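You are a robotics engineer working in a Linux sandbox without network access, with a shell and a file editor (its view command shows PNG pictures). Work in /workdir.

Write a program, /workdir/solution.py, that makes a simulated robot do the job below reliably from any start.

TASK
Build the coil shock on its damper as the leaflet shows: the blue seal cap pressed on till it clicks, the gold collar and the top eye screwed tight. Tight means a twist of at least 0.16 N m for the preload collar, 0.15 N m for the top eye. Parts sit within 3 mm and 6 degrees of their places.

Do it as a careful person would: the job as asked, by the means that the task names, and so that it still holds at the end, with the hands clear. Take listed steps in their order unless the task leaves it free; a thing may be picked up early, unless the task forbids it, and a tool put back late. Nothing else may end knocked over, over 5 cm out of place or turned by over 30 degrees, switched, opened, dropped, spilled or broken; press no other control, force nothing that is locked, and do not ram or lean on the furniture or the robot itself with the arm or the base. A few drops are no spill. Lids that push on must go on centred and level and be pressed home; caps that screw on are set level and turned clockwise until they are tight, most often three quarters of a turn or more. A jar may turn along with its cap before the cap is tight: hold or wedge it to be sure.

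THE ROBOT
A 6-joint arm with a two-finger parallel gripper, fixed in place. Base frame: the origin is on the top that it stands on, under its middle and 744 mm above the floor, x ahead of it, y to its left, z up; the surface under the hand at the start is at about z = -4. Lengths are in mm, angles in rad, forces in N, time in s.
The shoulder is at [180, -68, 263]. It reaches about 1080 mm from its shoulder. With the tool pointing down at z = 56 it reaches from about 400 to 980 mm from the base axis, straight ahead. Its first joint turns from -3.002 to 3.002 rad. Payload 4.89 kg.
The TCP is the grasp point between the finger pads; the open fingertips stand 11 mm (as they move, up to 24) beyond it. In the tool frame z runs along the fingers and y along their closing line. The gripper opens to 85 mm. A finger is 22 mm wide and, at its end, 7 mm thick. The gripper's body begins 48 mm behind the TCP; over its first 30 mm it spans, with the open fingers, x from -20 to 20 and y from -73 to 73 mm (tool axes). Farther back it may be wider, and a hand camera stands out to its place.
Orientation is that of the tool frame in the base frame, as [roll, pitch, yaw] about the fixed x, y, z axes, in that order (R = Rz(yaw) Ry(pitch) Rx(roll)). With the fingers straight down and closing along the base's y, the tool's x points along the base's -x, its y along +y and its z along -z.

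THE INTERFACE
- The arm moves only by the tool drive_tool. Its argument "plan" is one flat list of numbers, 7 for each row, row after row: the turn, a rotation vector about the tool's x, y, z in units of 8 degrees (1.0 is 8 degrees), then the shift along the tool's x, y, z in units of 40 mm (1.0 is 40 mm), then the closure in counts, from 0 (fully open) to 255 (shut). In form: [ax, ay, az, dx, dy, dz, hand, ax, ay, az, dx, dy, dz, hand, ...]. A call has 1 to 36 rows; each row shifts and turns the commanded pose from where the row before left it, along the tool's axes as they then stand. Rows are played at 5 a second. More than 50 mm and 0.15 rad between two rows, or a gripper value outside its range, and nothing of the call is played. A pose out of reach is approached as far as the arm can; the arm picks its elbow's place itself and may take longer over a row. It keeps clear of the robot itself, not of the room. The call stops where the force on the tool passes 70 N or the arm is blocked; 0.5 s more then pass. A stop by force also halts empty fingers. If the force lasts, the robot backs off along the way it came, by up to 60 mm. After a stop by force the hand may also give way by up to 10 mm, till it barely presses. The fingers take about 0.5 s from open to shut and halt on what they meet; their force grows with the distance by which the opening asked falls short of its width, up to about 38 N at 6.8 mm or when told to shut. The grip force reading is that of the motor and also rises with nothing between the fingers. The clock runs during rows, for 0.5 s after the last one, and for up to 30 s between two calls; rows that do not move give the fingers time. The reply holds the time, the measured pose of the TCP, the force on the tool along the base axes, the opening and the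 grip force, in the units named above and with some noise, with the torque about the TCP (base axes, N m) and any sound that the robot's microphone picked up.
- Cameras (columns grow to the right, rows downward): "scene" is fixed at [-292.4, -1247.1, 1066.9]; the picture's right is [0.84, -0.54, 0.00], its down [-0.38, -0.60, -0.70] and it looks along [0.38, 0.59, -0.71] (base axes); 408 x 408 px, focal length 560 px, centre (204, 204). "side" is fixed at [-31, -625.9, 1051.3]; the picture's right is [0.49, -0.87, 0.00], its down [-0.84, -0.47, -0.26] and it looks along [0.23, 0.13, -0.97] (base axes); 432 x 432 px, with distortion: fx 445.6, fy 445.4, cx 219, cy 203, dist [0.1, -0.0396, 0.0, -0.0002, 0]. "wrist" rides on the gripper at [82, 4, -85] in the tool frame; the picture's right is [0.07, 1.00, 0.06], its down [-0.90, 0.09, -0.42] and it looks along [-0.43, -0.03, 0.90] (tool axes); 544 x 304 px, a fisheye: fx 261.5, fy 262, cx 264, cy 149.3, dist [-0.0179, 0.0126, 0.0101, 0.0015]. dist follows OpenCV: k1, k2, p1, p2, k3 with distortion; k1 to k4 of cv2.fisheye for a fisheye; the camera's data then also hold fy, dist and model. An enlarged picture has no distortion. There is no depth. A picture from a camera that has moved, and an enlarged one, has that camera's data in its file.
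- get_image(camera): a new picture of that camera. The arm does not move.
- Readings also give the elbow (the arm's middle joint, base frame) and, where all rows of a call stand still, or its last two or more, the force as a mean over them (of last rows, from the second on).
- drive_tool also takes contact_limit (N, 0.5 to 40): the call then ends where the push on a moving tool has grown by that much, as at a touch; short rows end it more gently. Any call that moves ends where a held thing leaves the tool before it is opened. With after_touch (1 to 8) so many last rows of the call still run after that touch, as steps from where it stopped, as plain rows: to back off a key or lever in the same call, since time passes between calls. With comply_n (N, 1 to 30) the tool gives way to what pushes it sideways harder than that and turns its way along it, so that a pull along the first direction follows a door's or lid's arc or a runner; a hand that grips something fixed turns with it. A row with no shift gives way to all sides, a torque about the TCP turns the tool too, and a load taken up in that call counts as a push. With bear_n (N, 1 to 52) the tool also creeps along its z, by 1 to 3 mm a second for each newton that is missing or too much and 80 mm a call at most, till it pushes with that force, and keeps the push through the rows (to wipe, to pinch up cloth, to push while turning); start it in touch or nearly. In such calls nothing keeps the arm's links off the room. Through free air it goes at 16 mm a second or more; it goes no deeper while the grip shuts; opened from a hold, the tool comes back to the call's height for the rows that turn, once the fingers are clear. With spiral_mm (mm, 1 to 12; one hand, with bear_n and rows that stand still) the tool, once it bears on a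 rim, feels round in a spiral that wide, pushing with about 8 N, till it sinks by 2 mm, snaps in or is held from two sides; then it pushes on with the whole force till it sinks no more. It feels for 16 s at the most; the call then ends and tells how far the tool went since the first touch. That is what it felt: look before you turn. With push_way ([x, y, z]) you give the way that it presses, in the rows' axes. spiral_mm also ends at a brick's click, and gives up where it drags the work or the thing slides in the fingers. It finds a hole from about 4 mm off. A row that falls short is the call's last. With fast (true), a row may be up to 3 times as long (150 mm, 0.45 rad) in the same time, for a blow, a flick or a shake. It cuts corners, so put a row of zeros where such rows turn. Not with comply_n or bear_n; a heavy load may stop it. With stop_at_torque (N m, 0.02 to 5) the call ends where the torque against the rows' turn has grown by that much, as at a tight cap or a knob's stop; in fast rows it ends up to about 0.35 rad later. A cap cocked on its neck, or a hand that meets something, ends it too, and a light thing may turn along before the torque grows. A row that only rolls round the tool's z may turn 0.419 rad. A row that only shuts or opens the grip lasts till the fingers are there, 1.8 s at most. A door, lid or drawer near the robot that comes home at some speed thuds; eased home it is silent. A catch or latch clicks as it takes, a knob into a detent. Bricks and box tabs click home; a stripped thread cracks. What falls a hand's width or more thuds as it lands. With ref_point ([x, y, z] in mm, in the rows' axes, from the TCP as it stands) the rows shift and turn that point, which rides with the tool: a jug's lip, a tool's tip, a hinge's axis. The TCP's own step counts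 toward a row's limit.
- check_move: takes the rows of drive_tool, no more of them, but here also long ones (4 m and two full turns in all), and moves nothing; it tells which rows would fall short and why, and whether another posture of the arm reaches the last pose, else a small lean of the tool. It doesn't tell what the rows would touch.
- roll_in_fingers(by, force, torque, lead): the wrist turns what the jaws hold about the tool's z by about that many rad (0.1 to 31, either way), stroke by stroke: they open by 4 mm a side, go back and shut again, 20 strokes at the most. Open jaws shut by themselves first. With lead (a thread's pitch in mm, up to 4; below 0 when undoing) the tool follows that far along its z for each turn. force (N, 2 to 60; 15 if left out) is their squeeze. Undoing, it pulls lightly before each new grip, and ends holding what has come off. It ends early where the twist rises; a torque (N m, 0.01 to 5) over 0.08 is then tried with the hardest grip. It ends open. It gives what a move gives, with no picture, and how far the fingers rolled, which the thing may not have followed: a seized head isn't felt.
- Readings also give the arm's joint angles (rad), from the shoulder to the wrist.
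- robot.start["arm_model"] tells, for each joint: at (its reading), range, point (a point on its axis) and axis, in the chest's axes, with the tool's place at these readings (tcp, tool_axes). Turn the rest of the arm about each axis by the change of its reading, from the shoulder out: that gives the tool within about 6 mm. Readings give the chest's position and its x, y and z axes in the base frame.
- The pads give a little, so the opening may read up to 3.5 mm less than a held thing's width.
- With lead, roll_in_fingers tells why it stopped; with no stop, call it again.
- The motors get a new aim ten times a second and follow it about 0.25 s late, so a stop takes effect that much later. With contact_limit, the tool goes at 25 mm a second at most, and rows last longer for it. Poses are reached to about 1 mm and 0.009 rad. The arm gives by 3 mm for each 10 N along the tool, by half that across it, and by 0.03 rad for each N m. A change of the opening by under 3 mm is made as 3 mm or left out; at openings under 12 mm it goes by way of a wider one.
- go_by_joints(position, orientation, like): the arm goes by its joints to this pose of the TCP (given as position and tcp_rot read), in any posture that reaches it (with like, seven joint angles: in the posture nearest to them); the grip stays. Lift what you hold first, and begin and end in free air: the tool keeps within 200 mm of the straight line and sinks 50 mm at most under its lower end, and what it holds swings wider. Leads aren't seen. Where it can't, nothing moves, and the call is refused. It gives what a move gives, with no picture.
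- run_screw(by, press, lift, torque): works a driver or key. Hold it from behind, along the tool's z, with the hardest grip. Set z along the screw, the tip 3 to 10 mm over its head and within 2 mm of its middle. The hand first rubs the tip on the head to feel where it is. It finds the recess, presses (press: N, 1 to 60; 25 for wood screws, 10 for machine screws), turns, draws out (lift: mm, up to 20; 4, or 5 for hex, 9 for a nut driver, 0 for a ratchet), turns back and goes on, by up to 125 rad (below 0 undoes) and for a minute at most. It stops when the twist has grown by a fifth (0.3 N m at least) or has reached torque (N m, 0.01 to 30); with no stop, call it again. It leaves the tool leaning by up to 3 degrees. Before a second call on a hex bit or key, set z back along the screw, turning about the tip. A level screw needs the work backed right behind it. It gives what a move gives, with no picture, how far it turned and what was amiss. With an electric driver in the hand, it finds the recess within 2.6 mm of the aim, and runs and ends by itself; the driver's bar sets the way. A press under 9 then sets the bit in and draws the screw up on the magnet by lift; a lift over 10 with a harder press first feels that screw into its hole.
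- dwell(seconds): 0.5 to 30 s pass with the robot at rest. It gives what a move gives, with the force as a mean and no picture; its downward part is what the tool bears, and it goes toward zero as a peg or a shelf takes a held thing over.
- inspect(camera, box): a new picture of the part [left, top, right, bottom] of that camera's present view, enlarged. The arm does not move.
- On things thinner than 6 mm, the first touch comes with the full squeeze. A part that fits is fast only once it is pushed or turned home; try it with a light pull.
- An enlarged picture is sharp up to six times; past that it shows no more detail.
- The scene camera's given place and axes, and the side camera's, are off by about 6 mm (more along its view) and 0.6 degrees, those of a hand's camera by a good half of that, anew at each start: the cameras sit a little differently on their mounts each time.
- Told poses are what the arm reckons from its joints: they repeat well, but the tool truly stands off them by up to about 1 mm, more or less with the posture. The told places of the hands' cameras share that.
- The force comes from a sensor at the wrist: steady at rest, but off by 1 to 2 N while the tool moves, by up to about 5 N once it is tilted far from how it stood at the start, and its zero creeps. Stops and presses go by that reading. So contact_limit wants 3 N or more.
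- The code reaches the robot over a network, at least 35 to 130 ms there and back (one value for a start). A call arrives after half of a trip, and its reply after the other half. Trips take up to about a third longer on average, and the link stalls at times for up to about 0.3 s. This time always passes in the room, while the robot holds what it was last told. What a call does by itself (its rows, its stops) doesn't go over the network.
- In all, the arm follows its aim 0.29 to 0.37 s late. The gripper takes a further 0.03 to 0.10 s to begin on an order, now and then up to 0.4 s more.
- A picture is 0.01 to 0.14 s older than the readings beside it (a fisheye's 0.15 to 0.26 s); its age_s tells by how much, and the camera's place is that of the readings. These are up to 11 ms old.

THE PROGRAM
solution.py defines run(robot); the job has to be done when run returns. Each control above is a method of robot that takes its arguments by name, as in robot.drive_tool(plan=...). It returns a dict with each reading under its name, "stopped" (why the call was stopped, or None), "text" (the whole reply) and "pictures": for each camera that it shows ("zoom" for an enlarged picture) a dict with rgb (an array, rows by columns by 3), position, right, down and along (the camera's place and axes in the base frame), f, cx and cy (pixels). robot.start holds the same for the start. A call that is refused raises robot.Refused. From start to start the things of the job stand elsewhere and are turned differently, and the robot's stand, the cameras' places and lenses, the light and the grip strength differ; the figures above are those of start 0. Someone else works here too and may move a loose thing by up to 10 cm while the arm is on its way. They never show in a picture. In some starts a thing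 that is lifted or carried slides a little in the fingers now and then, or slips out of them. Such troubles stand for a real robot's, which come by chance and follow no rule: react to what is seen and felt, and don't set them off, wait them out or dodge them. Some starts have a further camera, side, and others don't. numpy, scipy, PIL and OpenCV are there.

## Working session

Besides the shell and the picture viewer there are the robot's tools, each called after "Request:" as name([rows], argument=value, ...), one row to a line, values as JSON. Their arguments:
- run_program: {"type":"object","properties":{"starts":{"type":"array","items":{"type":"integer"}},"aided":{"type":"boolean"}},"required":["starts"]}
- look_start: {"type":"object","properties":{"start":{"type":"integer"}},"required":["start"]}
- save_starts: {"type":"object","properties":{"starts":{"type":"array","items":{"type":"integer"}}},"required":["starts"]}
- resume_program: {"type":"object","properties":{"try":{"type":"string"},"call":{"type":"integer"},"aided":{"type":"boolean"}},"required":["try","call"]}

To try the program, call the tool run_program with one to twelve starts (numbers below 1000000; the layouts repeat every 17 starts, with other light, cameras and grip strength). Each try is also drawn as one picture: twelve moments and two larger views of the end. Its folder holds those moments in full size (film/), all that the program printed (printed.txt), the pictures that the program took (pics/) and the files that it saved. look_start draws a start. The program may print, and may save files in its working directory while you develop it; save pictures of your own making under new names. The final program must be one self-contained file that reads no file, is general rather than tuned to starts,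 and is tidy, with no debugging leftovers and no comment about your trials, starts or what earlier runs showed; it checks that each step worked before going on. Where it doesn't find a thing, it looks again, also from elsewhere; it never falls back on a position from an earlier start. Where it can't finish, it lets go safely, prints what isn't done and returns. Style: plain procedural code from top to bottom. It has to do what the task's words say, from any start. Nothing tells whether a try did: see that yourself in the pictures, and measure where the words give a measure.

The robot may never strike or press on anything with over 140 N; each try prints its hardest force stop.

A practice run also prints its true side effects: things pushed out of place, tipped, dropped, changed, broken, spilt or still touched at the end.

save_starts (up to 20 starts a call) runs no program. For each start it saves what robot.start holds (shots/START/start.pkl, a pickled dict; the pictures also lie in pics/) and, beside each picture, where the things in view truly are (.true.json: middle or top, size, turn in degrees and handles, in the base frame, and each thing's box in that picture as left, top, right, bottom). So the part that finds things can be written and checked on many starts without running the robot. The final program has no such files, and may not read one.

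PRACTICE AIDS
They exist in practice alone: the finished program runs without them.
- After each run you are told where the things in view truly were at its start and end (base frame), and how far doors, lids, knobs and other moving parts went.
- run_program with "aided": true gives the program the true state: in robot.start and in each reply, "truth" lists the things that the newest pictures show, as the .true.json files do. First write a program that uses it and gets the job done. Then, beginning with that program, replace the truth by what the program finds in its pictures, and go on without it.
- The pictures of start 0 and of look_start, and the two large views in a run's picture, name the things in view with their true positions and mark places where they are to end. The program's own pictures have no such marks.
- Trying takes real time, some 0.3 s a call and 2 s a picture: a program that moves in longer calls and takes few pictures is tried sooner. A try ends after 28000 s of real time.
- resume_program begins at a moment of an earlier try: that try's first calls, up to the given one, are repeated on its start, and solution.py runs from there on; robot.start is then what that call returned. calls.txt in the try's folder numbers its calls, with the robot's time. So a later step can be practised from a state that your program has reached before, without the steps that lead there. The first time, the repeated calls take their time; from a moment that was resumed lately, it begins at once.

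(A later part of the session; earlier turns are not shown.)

```bash
cd /workdir; cat dev/p6_pick.py dev/p5_measure.py
```

```text
# ---------------------------------------------------------------- picking up

def pad_point(down, gap, depth):
    """The point midway across the pads, in the tool frame, that is `depth` above their lowest corner."""
    lean = np.arctan2(abs(down[0]), down[2]) + 1e-6
    sin, cos = np.sin(lean), np.cos(lean)
    ahead = (min(depth * cos / sin, (22 - depth * sin) / cos) - min(depth * sin / cos, 14)) / 2
    x = -11 + depth * sin + ahead * cos
    return np.array([x if down[0] <= 0 else -x, 0, tip_reach(gap) - depth * cos + ahead * sin])


def grip_pose(job, part, found, spin, lean):
    """Tool pose and width for taking a loose part, with the hand spun and leaned against its axis."""
    R = found.axes @ hand_axes(spin, lean)
    width = 2 * job.scale * part.hold[0]
    target = found.centre + job.scale * part.hold[1] * found.axes[:, 2]
    if abs(found.axes[2, 2]) > 0.7:
        down = -np.sign(found.axes[2, 2]) * found.axes[:, 2]
        under = -1.5 if part is SEAT else part.ends[0]
        free = job.scale * (part.hold[1] - under)
        if part is not SEAT:
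            free = max(free, target[2] - job.table - BOARD - 2 - width * abs(R[2, 1]) / 2)
    else:
        down = -UP
        free = job.scale * part.radius
        if part is EYE and abs(np.sin(spin)) < 0.5:
            free = job.scale * 7.1
        elif part is EYE:
            width = job.scale * EYE_WIDTH
    free -= (OPEN_BY / 2 + 7) * abs(R[2, 1]) / (np.hypot(*R[:2, 1]) + 1e-6)
    depth = np.clip(free - 0.8, 1.8, 4.0 if part.ends[1] < 2 else 6.0 if part.ends[1] < 6 else 11.0)
    return target - R @ pad_point(down @ R, width, depth), R, width


def lowest_fingertip(p, R, gap):
    return min((p + R @ [x, y, tip_reach(gap)])[2] for x in (-11, 11) for y in (-gap / 2 - 7, gap / 2 + 7))


def along_pads(R):
    """The steepest way up that runs along the faces of the pads."""
    return unit(UP - R[2, 1] * R[:, 1])


def working_leans(part, found):
    """Leans against a loose part's axis with which the hand can both take it and put it on the damper."""
    return part.leans if found.axes[2, 2] > 0.7 or part is EYE else np.array([57, 65, 50, 75, 85]) * DEG


def grip_choices(job, part, found, leans, skip):
    """Ways to take a loose part that leave room for the hand, best first, as (its axes, spin, lean)."""
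    choices = []
    for axes in [found.axes] + [found.axes @ FLIP] * bool(part.reversible and found.axes[2, 2] <= 0.7):
        seen = SimpleNamespace(centre=found.centre, axes=axes)
        spins = np.arange(4) * np.pi / 2 if part is EYE else np.arctan2(axes[2, 1], axes[2, 0]) + np.arange(24) * np.pi / 12
        for (rank, lean), spin in product(enumerate(leans), spins):
            p, R, width = grip_pose(job, part, seen, spin, lean)
            if R[2, 2] > -0.3 or abs(R[2, 1]) > 0.72 or lowest_fingertip(p, R, width) < job.table - 2.5:
                continue
            space = min(room(job, p + lift * along_pads(R), R, gap, [part.name, *skip])
                        for lift, gap in ((0, width), (0, width + OPEN_BY), (HOVER, width + OPEN_BY)))
            if space > 1.5:
                cost = 0.6 * rank + 12 / min(space, 15) + 0.4 * abs(to_polar(job, p, R)[3]) + 12 * abs(R[2, 1])
                choices.append((cost + sum(3 * (R[:, 1] @ way) ** 4 for way in job.missed), axes, spin, lean))
    return [choice[1:] for choice in sorted(choices, key=lambda choice: choice[0])]


def hover(job, part, found, leans):
    """Brings the hand over a loose part, wide open if there is room; gives the choice of grip, or None if there is none."""
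    for skip in ([part.name], [part.name, *SOFT]):
        for axes, spin, lean in grip_choices(job, part, found, leans, skip):
            p, R, width = grip_pose(job, part, SimpleNamespace(centre=found.centre, axes=axes), spin, lean)
            over = p + HOVER * along_pads(R)
            roomy = all(room(job, over, R, gap, skip) > 6 for gap in np.linspace(85, width + OPEN_BY, 4))
            gap = 85 if roomy else width + OPEN_BY
            if abs(gap - job.gap) > 3:
                set_gap(job, gap)
            if go_to(job, over, R, [(p - 3 * UP, R)], skip):
                return axes, spin, lean
    return None


def lower_end(job, part, held):
    return held.centre + job.scale * part.ends[0] * held.axes[:, 2]


def set_load(job, part, held):
    points = held.centre + job.scale * np.outer(np.linspace(*part.ends, 3), held.axes[:, 2])
    job.load = [[*point, job.scale * part.radius] for point in points]


def weigh(job):
    """Lifts by two short steps; gives the mean downward pull on the tool."""
    pull = 0.0
    for step in (3.5, 2):
        shift(job, step * UP, 2)
        pull -= feel(job)[0][2] / 2
    return pull


def rock_loose(job, part, held):
    """Levers a held part off its peg by rocking it over each side of its foot, and leaves it just above the peg."""
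    p, R = job.taken_at
    play(job, line(job.p, p + UP, R, 1.5))
    for side in (1, -1):
        pivot = job.p + job.R @ (lower_end(job, part, held) + [0, side * 0.75 * job.scale * part.radius, 0])
        rolls = [turn(side * a * DEG * np.cross(UP, R[:, 1])) for a in np.linspace(1.5, 10.5, 7)]
        play(job, [(pivot + roll @ (job.p - pivot), roll @ job.R) for roll in rolls])
    play(job, line(job.p, p + 4 * UP, R, 1))


def pick_up(job, part, seen, leans):
    """Takes a loose part; gives its centre and axes in the tool frame, or None if there is no room for the hand."""
    choice = hover(job, part, seen, leans)
    if not choice:
        return None
    axes, spin, lean = choice
    pic = picture(job, seen.centre, job.scale * part.size + 10)
    near = locate([pic], part.shape, [(seen.centre, axes)], job.scale, 5, [2, 2, 2, 0, 0, 0, 0])
    if near.score < 0.3 or np.linalg.norm(near.centre - seen.centre) > 8:
        job.missed.append(job.R[:, 1])
        raise Stuck(f"the {part.name} is not where it was")
    sway = 0.05 if axes[2, 2] < 0.999 else 0
    both = fit([seen.picture, pic], part.shape, near.centre, axes, job.scale, [2, 2, 2, sway, sway, sway, 0])
    found = fit([pic], part.shape, both.centre, both.axes, job.scale, [2, 2, 0, 0, 0, 0, 0], blur=6)
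    p, R, width = grip_pose(job, part, found, spin, lean)

    # A finger may land on a board or peg beside the part: after each miss a shallower grip will do.
    away, slack = along_pads(R), min(2 + 3 * len(job.missed), np.clip(0.7 * part.ends[1], 2, 8.5))
    job.missed.append(R[:, 1])
    set_gap(job, width + OPEN_BY)
    trim(job, np.zeros(3), p + HOVER * away, R)
    if not shift(job, (slack + 4 - HOVER) * away, 5, contact_limit=6):
        raise Stuck(f"the fingers met something above the {part.name}")
    empty = -feel(job)[0][2] / 2
    trim(job, np.zeros(3), p + (slack + 2) * away, R)
    empty -= feel(job)[0][2] / 2
    if not any(shift(job, (p - job.p) @ away * away, 1, contact_limit=4) or job.p[2] < p[2] + slack for _ in range(2)):
        raise Stuck(f"the fingers met something beside the {part.name}")
    set_gap(job, width - part.squeeze)
    if not width - 6 < job.gap < width + 3:
        raise Stuck(f"the fingers missed the {part.name}")
    job.missed.pop()

    held = SimpleNamespace(centre=(found.centre - job.p) @ job.R * [1, 0, 1], axes=job.R.T @ found.axes)
    job.taken_at = job.p, job.R
    set_load(job, part, held)
    if part.ends[1] < 6 and found.centre[2] + job.scale * part.ends[0] > job.table + BOARD + 2.5:
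        if weigh(job) - empty > 2.1:
            rock_loose(job, part, held)
            job.load = []
            raise Stuck(f"the {part.name} sat fast on its peg")
        job.posts["pegs"].append([*found.centre[:2], 0.8 * job.scale * part.radius, found.centre[2] + 2])
    del job.posts[part.name]
    shift(job, HOVER * UP, 10)
    return held


def set_down(job, poses):
    """Lowers the held part to the first of the tool poses that can be reached, and lets it go there."""
    for p, R in poses:
        if go_to(job, p + HOVER * UP, R, [(p, R)], job.posts):
            if shift(job, (15 - HOVER) * UP, 4, contact_limit=5):
                shift(job, -14 * UP, 1, contact_limit=4)
            job.load = []
            set_gap(job, job.gap + OPEN_BY)
            return shift(job, HOVER * along_pads(R))
    raise Stuck("there is no way to set the part down")


def open_places(job, part):
    """Places where a part has room to lie, best first: where the fitted parts were, and round the damper."""
    places = [np.r_[job.places[fitted.name][:2], job.table] for fitted in job.done]
    places += [job.damper + reach * level(a * DEG) for reach in (150, 210) for a in range(0, 360, 20)]
    spaces = np.array([clearance(job, np.array([[*place, job.scale * part.size]])) for place in places])
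    return [places[i] for i in np.argsort(-np.minimum(spaces, 45), kind="stable") if spaces[i] > 15]


def lay_aside(job, part, height, R, first=()):
    """Sets the held part down in an open place, or at one of the poses `first`, with the tool at a height."""
    poses = [(np.r_[place[:2], height], R) for place in open_places(job, part)]
    set_down(job, [*first, *(pose for pose in poses if room(job, *pose, job.gap + OPEN_BY) > 2)])
    job.places[part.name], job.maybe_on = below_hand(job), False


def move_clear(job, part, seen):
    """Takes a hemmed-in part from above and sets it down in the open, turned so that the hand can take it as it must."""
    leans = np.arccos(np.clip(seen.axes[2, 2], -1, 1)) + np.array([0, 15, -15, 30, -30, 45]) * DEG
    held = pick_up(job, part, seen, np.outer(leans, [1, -1]).ravel())
    if not held:
        raise Stuck(f"there is no room to take the {part.name}")

    def poses():
        for place, angle in product(open_places(job, part), (60, -60, 120, -120, 180, 0)):
            R = turn(angle * DEG * UP) @ job.taken_at[1]
            lying = SimpleNamespace(centre=place + depth_below(job, part, R @ held.axes) * UP, axes=R @ held.axes)
            p = lying.centre - R @ held.centre
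            if room(job, p, R, job.gap + OPEN_BY) > 2 and grip_choices(job, part, lying, working_leans(part, lying)[:3], []):
                yield p, R

    set_down(job, poses())


def upside_down(part):
    """The description of a part as it is when it lies on its top."""
    tubes = [(bore, high, low, -z1, -z0) for bore, low, high, z0, z1 in part.shape.pieces[0][0]]
    _, radius, _, z0, z1 = max(tubes, key=lambda tube: tube[1])
    return SimpleNamespace(**{**vars(part), "shape": lathe(*tubes), "hold": (radius - 0.4, (z0 + z1) / 2),
                              "leans": np.array([-42, -36, -30]) * DEG})


def turn_over(job, part, held):
    """Stands a part that was taken with the hand leaning back on its rim with the hand leaning ahead, so that it tips."""
    taken = job.taken_at[0] + job.taken_at[1] @ held.centre
    places = [taken + job.scale * part.ends[0] * UP] + open_places(job, part)
    poses = []
    for place, lean, heading in product(places, (78, 72, 66), sorted(range(-150, 151, 30), key=abs)):
        R = hand_axes(inward(job, place) + heading * DEG, lean * DEG)
        poses.append((place + depth_below(job, part, R @ held.axes) * UP - R @ held.centre, R))
    set_down(job, (pose for pose in poses if room(job, *pose, job.gap + OPEN_BY, ["pegs"]) > 2))


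def fetch(job, part):
    """Takes a loose part so that it can go onto the damper; first turns it over or moves it clear where it needs that."""
    for _ in range(5):
        open_wide(job)
        seen, lying = find_part(job, part), part
        if seen.axes[2, 2] < -0.7 and part is not EYE:
            seen.axes, lying = seen.axes @ FLIP, upside_down(part)
        held = pick_up(job, lying, seen, working_leans(lying, seen))
        if held and lying is part:
            return held
        if held:
            turn_over(job, lying, held)
        else:
            move_clear(job, lying, seen)
        job.places[part.name] = below_hand(job)
    raise Stuck(f"the {part.name} does not lie so that it can be taken")

# ---------------------------------------------------------------- measuring from close by

def pad_shape(gap):
    """The straight edges of the finger pads that face the hand's camera, in the tool frame."""
    shape, tip = lathe(), tip_reach(gap)
    for s in (-1, 1):
        face, seam, back = s * (gap / 2 + np.array([0.14, 1.68, 6.77]))
        shape.lines += [[[x, y, tip - 35], [x, y, tip - 6]] for x, y in ((11, seam), (11, back), (-11, face))]
        shape.lines += [[[11, seam + s / 2, tip - 37.5], [11, back - s / 2, tip - 37.5]], [[-6, face, tip], [6, face, tip]]]
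    return shape


def calibrate_camera(job):
    """Corrects the hand camera's told place by where it sees the open fingers; true if they were found."""
    shape, pics = pad_shape(job.gap), []
    for y, half in ((0, 75), (-44, 30), (44, 30)):
        pic = picture(job, job.p + job.R @ [5, y, tip_reach(job.gap) - 18], half)
        del pic["hand"]
        pics.append(carried(pic, -job.R.T @ job.p, job.R.T))
    guesses = [(depth * unit(job.mount["position"]), np.eye(3)) for depth in range(-16, 17, 2)]
    rough = locate(pics[:1], shape, guesses, 1, 12, [3, 3, 3, 0.003, 0.003, 0.003, 0])
    found = fit(pics[1:], shape, rough.centre, rough.axes, 1, [2, 2, 2, 0.002, 0.002, 0.002, 0])
    if found.score > 0.6:
        job.mount = carried(job.mount, -found.axes.T @ found.centre, found.axes.T)
    return found.score > 0.6


def postures(part, usual):
    """Axes in which a loose part may rest: the usual ones, or those after a tumble."""
    def spins(count, span=2 * np.pi):
        return [turn(UP * span * k / count) for k in range(count)]
    over = turn([0, np.pi / 2, 0])
    if part is EYE:
        rests = [turn([0, 98 * DEG, 0]), turn([0, 111 * DEG, 0]), turn([0, 85 * DEG, 0]) @ turn(UP * np.pi / 2)]
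        if not usual:
            rests = [np.eye(3), turn([0, 78 * DEG, 0]), *(over @ turn(UP * a * DEG) for a in (-60, -25, 25, 60))]
        return [spin @ rest for spin in spins(24) for rest in rests]
    if part is SPRING:
        return spins(12) if usual else [spin @ over @ roll for spin in spins(18, np.pi) for roll in spins(4)]
    leaning = [np.eye(3)] + [spin @ turn([0, a * DEG, 0]) for a in (13, 26) for spin in spins(8)]
    if usual:
        return leaning[:1] if part is SLEEVE else leaning
    return [spin @ over for spin in spins(24)] + [axes @ over @ over for axes in leaning if not part.reversible]


def depth_below(job, part, axes):
    """How far a part reaches below its origin."""
    rise = axes[2, 2]
    return job.scale * (part.radius * np.sqrt(max(0, 1 - rise ** 2)) - min(end * rise for end in part.ends))


def mark(job, part, centre, axes):
    """Notes where a loose part is, so that the hand keeps clear of it."""
    job.places[part.name] = centre
    points = centre + job.scale * np.outer(np.linspace(*part.ends, 4), axes[:, 2])
    radius = job.scale * part.radius
    job.posts[part.name] = [[x, y, radius, z + radius * np.hypot(*axes[:2, 2])] for x, y, z in points]


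def colour_match(job, part, pic, found, mask):
    """The share of a fitted part's image that lies on a mask, less that share of a strip round it."""
    size = job.scale * part.size
    behind = found.centre + size * unit(found.centre - pic["position"])
    places = behind + grid(np.zeros(3), 1.25 * size + 5, 1) @ camera_axes(pic).T
    points, eye = ((v - found.centre) @ found.axes / job.scale for v in (places.reshape(-1, 3), pic["position"]))
    body = hidden(part.shape, points, eye).reshape(places.shape[:2])
    apart = cv2.distanceTransform(np.uint8(~body), cv2.DIST_L2, 3)
    hits = sample(pic, np.float32(mask), places)
    return hits[body].mean() - hits[(apart > 1.5) & (apart < 5)].mean() if body.any() else 0.0


def recognise(job, part, pic, near):
    """The best fit of a loose part close to the line of sight through `near`; its merit counts shape and colour."""
    mask = coloured(pic["rgb"], part.colour) & standing_out(job, pic)
    if sample(pic, np.float32(mask), grid(near, part.size + 8, 1)).mean() < 0.008:
        return SimpleNamespace(merit=0.0)
    ray, best, freedom = near - pic["position"], None, [3, 3, 3, 0.1, 0.1, 0.1, 0]
    for usual in (True, False):
        guesses = []
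        for axes in postures(part, usual):
            for floor in (0, BOARD, 2 * BOARD) if axes[2, 2] > 0.99 else (BOARD / 2,):
                height = job.table + floor + depth_below(job, part, axes)
                guesses.append((near + ray * (height - near[2]) / ray[2], axes))
        found = locate([pic], part.shape, guesses, job.scale, 13 + part.ends[1] / 4, freedom, keep=5)
        if best is None or found.score > best.score + 0.05:
            best = found
        if best.score > 0.65:
            break
    if not part.reversible and part is not EYE and best.score > 0.5:
        guesses = [(best.centre + along * best.axes[:, 2], best.axes @ FLIP) for along in (-5, 0, 5)]
        best = max(best, locate([pic], part.shape, guesses, job.scale, 2, freedom), key=lambda found: found.evidence)
    if part.reversible and best.axes[2, 2] < 0:
        best.axes = best.axes @ FLIP
    if best.axes[2, 2] > np.cos(6 * DEG):
        best.axes = turn(np.cross(best.axes[:, 2], UP)) @ best.axes
    match = colour_match(job, part, pic, best, mask)
    best.merit = best.score + 0.15 * match if match > 0.03 else 0.0
    return best


def on_damper(job, height):
    return job.damper + job.scale * height * UP


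def stack_covers(job):
    return [(part.shape, on_damper(job, part.rest)) for part in job.done]


def mark_damper(job, foot):
    job.damper = foot
    radii_tops = [(76, 17), (5, ROD_TOP), (22, 52), (15, HEAD_TOP)]
    radii_tops += [(part.radius, part.rest + part.ends[1]) for part in job.done]
    posts = [[*foot[:2], job.scale * radius, foot[2] + job.scale * top] for radius, top in radii_tops]
    job.posts.update(stand=posts[:1], rod=posts[1:2], stack=posts[2:])


def sight_rod(job):
    """Corrects the damper's place by a picture of its rod; false if the rod is not there."""
    pic = picture(job, on_damper(job, ROD_TOP - 4), 22)
    pic["covers"] = stack_covers(job)
    found = locate([pic], ROD_TIP, [(job.damper, np.eye(3))], job.scale, 6, [2, 2, 0, 0, 0, 0, 0])
    if found.score > 0.4:
        mark_damper(job, found.centre)
    return found.score > 0.4


def follow_damper(job):
    """Looks whether the rod is still in its place, and else finds it again close by; true if it has moved."""
    def look_at_rod(half):
        return look(job, on_damper(job, ROD_TOP - half / 2), half, 190 + half, 48 * DEG, skip=ON_DAMPER)

    before = job.damper
    if not (look_at_rod(20) and sight_rod(job)):
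        near = find_stand(job, before)[0]
        mark_damper(job, before if near is None else near)
        pic, shock = look_at_rod(90), lathe()
        shock.pieces = DAMPER.pieces + [(tubes, origin + part.rest * UP, axes)
                                        for part in job.done for tubes, origin, axes in part.shape.pieces]
        guesses = [(place, np.eye(3)) for place in grid(job.damper + [15, 15, 0], 60, 30).reshape(-1, 3)]
        if pic:
            mark_damper(job, locate([pic], shock, guesses, job.scale, 16, [3, 3, 0, 0, 0, 0, 0]).centre)
        if not (pic and look_at_rod(20) and sight_rod(job)):
            mark_damper(job, before)
    return np.linalg.norm(job.damper - before) > 1


def sight_held(job, part, held):
    """The held part's centre and axes in the tool frame, corrected by a picture."""
    pic = picture(job, job.p + job.R @ held.centre, job.scale * part.size + 8)
    pic = {**carried(pic, -job.R.T @ job.p, job.R.T), "hand": (np.zeros(3), np.eye(3), job.gap)}
    found = locate([pic], part.shape, [(held.centre, held.axes)], job.scale, 3, [1, 1, 1, 0, 0, 0, 0])
    for swings, reach in (((-5, 0, 5), 3), ((0, -9, 9, -18, 18, -30, 30), 12)):
        spins = (0, -0.35, 0.35) if part is SPRING else (0,)
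        guesses = [(held.centre, turn([0, a * DEG, 0]) @ held.axes @ turn(UP * b)) for a in swings for b in spins]
        shifted = locate([pic], part.shape, guesses, job.scale, reach, [1, 1, 1, 0.02, 0.05, 0.02, 0])
        if shifted.score > found.score + 0.04:
            found = shifted
        if found.score > 0.55:
            break
    if found.score < 0.3:
        return held
    if found.axes[:, 2] @ held.axes[:, 2] < np.cos((25 if found.score > 0.55 else 10) * DEG):
        raise Stuck(f"the {part.name} has turned in the fingers")
    # One view tells little about depth and about a flat part's tilt: small changes in them are not believed.
    camera = job.mount["position"]
    depth, expected = (np.linalg.norm(pose.centre - camera) for pose in (found, held))
    if abs(depth - expected) < 5:
        found.centre = camera + (found.centre - camera) * expected / depth
    back = np.cross(found.axes[:, 2], held.axes[:, 2])
    if np.linalg.norm(back) < np.clip(1 / np.ptp(part.ends), DEG, 7 * DEG):
        found.axes = turn(back) @ found.axes
    return found


def fit_on_damper(job, part, pic, heights):
    """The fit of a part round the damper's axis, level or askew, near one of the heights; None if it is not there."""
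    def best_of(guesses, reach, freedom):
        found = locate([pic], part.shape, guesses, job.scale, reach, freedom, keep=4 + len(guesses) // 40)
        found.height = (found.centre - job.damper)[2] / job.scale
        found.score *= found.height > part.rest - 3
        return found

    pic["covers"] = [(DAMPER, job.damper)] + stack_covers(job)
    spins = np.arange(12 if part in (SPRING, EYE) else 1) * np.pi / (12 if part is EYE else 6)
    found = best_of([(on_damper(job, height), turn(spin * UP)) for height in heights for spin in spins],
                    0, [0.1, 0.1, 2, 0.002, 0.002, 0.1, 0])
    doubt = found.score < 0.5 or found.height > part.rest + part.proud + 2
    ups, slants = ((-4, 0, 4, 8), (6, 14, 24, 34)) if doubt else ((0,), (6, 14))
    tilts = [turn(a * DEG * level(k * np.pi / 4)) for a in (slants if part.ends[1] < 10 else (3, 9)) for k in range(8)]
    askew = best_of([(found.centre + up * UP, tilt @ found.axes) for up in ups for tilt in tilts],
                    3 * doubt, [0.2 + doubt, 0.2 + doubt, 2, 0.1, 0.1, 0.1, 0])
    if askew.score > max(found.score + 0.08, 0.55):
        found = askew
    return found if found.score > 0.45 else None


def sight_collar(job, height):
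    """The height of the collar between the open fingers; corrects the damper's place too, as the stand may creep."""
    pic = picture(job, on_damper(job, 100), 40)
    pic["covers"] = [(COLLAR.shape, on_damper(job, height))]
    damper = locate([pic], DAMPER, [(job.damper, np.eye(3))], job.scale, 5, [2, 2, 0, 0, 0, 0, 0])
    if damper.score > 0.45:
        mark_damper(job, damper.centre)
    seen = fit_on_damper(job, COLLAR, pic, height + np.arange(-2, 2.1))
    return seen.height if seen else height


def sight_on_damper(job, part, again=True):
    """Looks from the side for a part on its seat or caught above it; None if it is not on the damper."""
    open_wide(job)
    pics = []
    for above in (12, 12, ROD_TOP - part.ends[0] - part.rest):
        centre, half = on_damper(job, part.rest + above / 2 - 3), job.scale * (part.size + above / 2) + 10
        pic = look(job, centre, half, 184 + above / 2, 48 * DEG, pics, ON_DAMPER)
        found = pic and fit_on_damper(job, part, pic, part.rest + np.arange(-1, above))
        if not pic or found and (found.score > 0.55 or found.height < part.rest + 12):
            return found
        pics.append(pic)
    return sight_on_damper(job, part, False) if again and follow_damper(job) else None
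```

Request:
resume_program(try="036_start80", call=481, aided=true)

```text
start 80: the program ran to its end; ended at 1547 s after 514 calls; force stops 0; side effects: none; picture: runs/037_start80/film.png
truly, at the start (base frame, mm): shock damper middle [295.0, -469.0, 90.0], turned -84.0 degrees; thrust washer middle [420.0, -267.0, 18.0], turned 112.0 degrees; spring seat middle [316.0, -266.0, 9.0], turned 16.0 degrees; bump washer middle [213.0, -748.0, 18.0], turned -86.0 degrees; bump stop middle [212.0, -268.0, 14.0], turned -107.0 degrees; dust sleeve middle [346.0, -783.0, 36.0], turned 16.0 degrees; coil spring middle [357.0, -160.0, 46.0], turned -59.0 degrees; spring retainer middle [246.0, -784.0, 9.0], turned -79.0 degrees; rebound ring middle [308.0, -625.0, 9.0], turned 105.0 degrees; preload collar middle [387.0, -738.0, 19.0], turned -162.0 degrees; seal cap middle [267.0, -295.0, 9.0], turned -9.0 degrees; top eye middle [190.0, -642.0, 14.0], turned -106.0 degrees
truly, at the end (base frame, mm): shock damper middle [305.0, -466.0, 90.0], turned -92.0 degrees; thrust washer middle [305.0, -465.0, 76.0], turned 112.0 degrees; spring seat middle [309.0, -463.0, 103.0], turned -35.0 degrees; bump washer middle [213.0, -748.0, 18.0], turned -86.0 degrees; bump stop middle [212.0, -268.0, 14.0], turned -106.0 degrees; dust sleeve middle [346.0, -783.0, 36.0], turned 16.0 degrees; coil spring middle [357.0, -160.0, 46.0], turned -59.0 degrees; spring retainer middle [246.0, -784.0, 9.0], turned -79.0 degrees; rebound ring middle [308.0, -625.0, 9.0], turned 105.0 degrees; preload collar middle [305.0, -466.0, 70.0], turned -156.0 degrees; seal cap middle [267.0, -295.0, 9.0], turned -9.0 degrees; top eye middle [191.0, -641.0, 14.0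], turned -106.0 degrees; collar board middle [300.0, -691.0, 8.0], turned -86.0 degrees
Trouble: the spring seat was not found.
Trouble: the spring seat was not found.
Trouble: the spring seat was not found.
Trouble: the spring seat was not found.
False
[('g seat', [309.0, -463.0, 103.0], -35.0, 35)]
```

```bash
cd /workdir; ls runs/037_start80 | head -50; head -60 runs/037_start80/log.txt; cat dev/L.sh
```

```text
calls.txt
f001.jpg
f002.jpg
f003.jpg
f004.jpg
f005.jpg
f006.jpg
f007.jpg
f008.jpg
f009.jpg
f010.jpg
f011.jpg
f012.jpg
f013.jpg
f014.jpg
f015.jpg
f016.jpg
f017.jpg
f018.jpg
f019.jpg
f020.jpg
f021.jpg
f022.jpg
f023.jpg
f024.jpg
f025.jpg
f026.jpg
f027.jpg
f028.jpg
f029.jpg
f030.jpg
f031.jpg
f032.jpg
f033.jpg
f034.jpg
f035.jpg
f036.jpg
f037.jpg
f038.jpg
f039.jpg
film
film.png
job_2.pkl
job_2_165.pkl
job_2_283.pkl
job_2_395.pkl
log.txt
pics
printed.txt
solution.py
   740 #1    === INSTALL 2 spring seat real 497 cpu 1
   740 #1    sight_on_damper  spring seat {
   744 #5     fit best_of <[ 305.1 -466.    82.2] ax[0.0, -0.0, 1.0] score=0.30 f001>
   744 #5     fit best_of <[ 305.4 -462.9   73.1] ax[0.12, -0.05, 0.99] score=0.68 f002>
   749 #9     fit best_of <[ 304.2 -465.6   79.5] ax[0.0, -0.01, 1.0] score=0.41 f003>
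   749 #9     fit best_of <[ 304.9 -463.3   70.9] ax[-0.07, 0.13, 0.99] score=0.73 f004>
   762 #18    fit best_of <[ 305.2 -466.    77.6] ax[-0.0, 0.0, 1.0] score=0.48 f005>
   762 #18    fit best_of <[ 305.3 -466.1   74.4] ax[0.18, -0.01, 0.98] score=0.73 f006>
   766 #23      fit sight_rod <[ 305.2 -465.6   -3.7] ax[0.0, 0.0, 1.0] score=0.84 f007>
   766 #23     sight_rod  -> True [ 305.2 -465.6   -3.7]
   766 #23    follow_damper  -> False 
   766 #23   } sight_on_damper -> None TRUE [309.0, -463.0, 103.0] yaw -35.0 tilt 35
   766 #23   examine  spring seat [ 303.  -461.8    6.3] {
   768 #26   } examine -> None TRUE [309.0, -463.0, 103.0] yaw -35.0 tilt 35
   778 #33   search  spring seat [pic pic] {
   778 #33    examine  spring seat [ 285.2 -425.6   12.7] {
   781 #36    } examine -> None TRUE [309.0, -463.0, 103.0] yaw -35.0 tilt 35
   781 #36    examine  spring seat [ 279.2 -482.6   12.7] {
   788 #39     is bump washer <[ 267.2 -489.9   11.4] ax[-0.14, -0.99, 0.07] score=0.59 merit=0.61>
   797 #42     is spring retainer <[ 259.1 -502.4    9.2] ax[-1.0, 0.04, 0.03] score=0.62 merit=0.62 f008>
   805 #45    } examine -> None TRUE [309.0, -463.0, 103.0] yaw -35.0 tilt 35
   805 #45    examine  spring seat [ 276.2 -503.6   12.7] {
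   812 #48    } examine -> None TRUE [309.0, -463.0, 103.0] yaw -35.0 tilt 35
   812 #48    examine  spring seat [ 327.2 -506.6   12.7] {
   818 #51    } examine -> None TRUE [309.0, -463.0, 103.0] yaw -35.0 tilt 35
   818 #51    examine  spring seat [ 204.2 -632.6   12.7] {
   825 #54     is top eye <[ 186.1 -640.5   14.5] ax[-0.96, 0.26, -0.14] score=0.83 merit=0.96 f010>
   825 #54     mark  top eye [ 186.1 -640.5   14.5] .. -> None 
   825 #54    } examine -> None TRUE [309.0, -463.0, 103.0] yaw -35.0 tilt 35
   825 #54   } search -> None head 27 lean 42 gap 85.3
   851 #79   search  spring seat [pic pic pic] {
   851 #79    examine  spring seat [ 282.2 -503.6   12.7] {
   857 #82    } examine -> None TRUE [309.0, -463.0, 103.0] yaw -35.0 tilt 35
   857 #82    examine  spring seat [297.2  51.4  12.7] {
   870 #85    } examine -> None TRUE [309.0, -463.0, 103.0] yaw -35.0 tilt 35
   870 #85    examine  spring seat [ 516.2 -596.6   12.7] {
   884 #89    } examine -> None TRUE [309.0, -463.0, 103.0] yaw -35.0 tilt 35
   884 #89    examine  spring seat [ 249.2 -503.6   12.7] {
   891 #92     is dust sleeve <[ 278.4 -497.    21.4] ax[0.04, 1.0, 0.01] score=0.55 merit=0.56>
   899 #95     is top eye <[ 267.7 -503.3    6.2] ax[0.12, 0.98, 0.18] score=0.54 merit=0.56>
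   899 #95    } examine -> None TRUE [309.0, -463.0, 103.0] yaw -35.0 tilt 35
   899 #95    examine  spring seat [ 195.2 -629.6   12.7] {
   906 #98     is bump washer <[ 184.3 -639.2   20.8] ax[-0.14, 0.11, 0.98] score=0.63 merit=0.75 f011>
   906 #98     is top eye <[ 185.4 -640.    14.6] ax[-0.95, 0.26, -0.14] score=0.82 merit=0.92 f012>
   906 #98     mark  top eye [ 185.4 -640.    14.6] .. -> None 
   906 #98    } examine -> None TRUE [309.0, -463.0, 103.0] yaw -35.0 tilt 35
   906 #98   } search -> None head -26 lean 42 gap 85.3
   961 #146  search  spring seat [pic pic pic] {
   961 #146   examine  spring seat [ 216.2 -764.6   12.7] {
   966 #149    is bump stop <[ 214.3 -747.     8.2] ax[0.07, -0.03, -1.0] score=0.58 merit=0.59>
   966 #149    is top eye <[ 214.2 -746.2    9.5] ax[0.72, -0.7, 0.01] score=0.54 merit=0.56>
   974 #152    is bump washer <[ 213.1 -748.7   17.2] ax[0.0, -0.0, 1.0] score=0.87 merit=1.01 f013>
   974 #152    is top eye <[ 210.4 -750.1    6.3] ax[0.0, 0.99, -0.12] score=0.59 merit=0.60>
   974 #152    mark  bump washer [ 213.1 -748.7   17.2] .. -> None 
   974 #152   } examine -> None TRUE [309.0, -463.0, 103.0] yaw -35.0 tilt 35
   974 #152   examine  spring seat [-143.8 -884.6   12.7] {
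   982 #155   } examine -> None TRUE [309.0, -463.0, 103.0] yaw -35.0 tilt 35
   982 #155   examine  spring seat [-143.8 -887.6   12.7] {
   984 #158   } examine -> None TRUE [309.0, -463.0, 103.0] yaw -35.0 tilt 35
   984 #158   examine  spring seat [-173.8 -884.6   12.7] {
#!/bin/sh
# usage: L.sh run from to
sed -n "${2:-1},${3:-\$}p" /workdir/runs/$1/log.txt | grep -v " is \| mark \| fit \|{$\|force on the tool changed\|torque grew" | sed 's/\[ */[/g;s/  */ /g;s/-0\.0\([],]\)/0\1/g;s/\.0\([],]\)/\1/g;s/the tool went since the first touch/went/' | awk '/twist_felt/{printf "%s ",$NF;next}{print}' | cut -c1-${W:-170}
```

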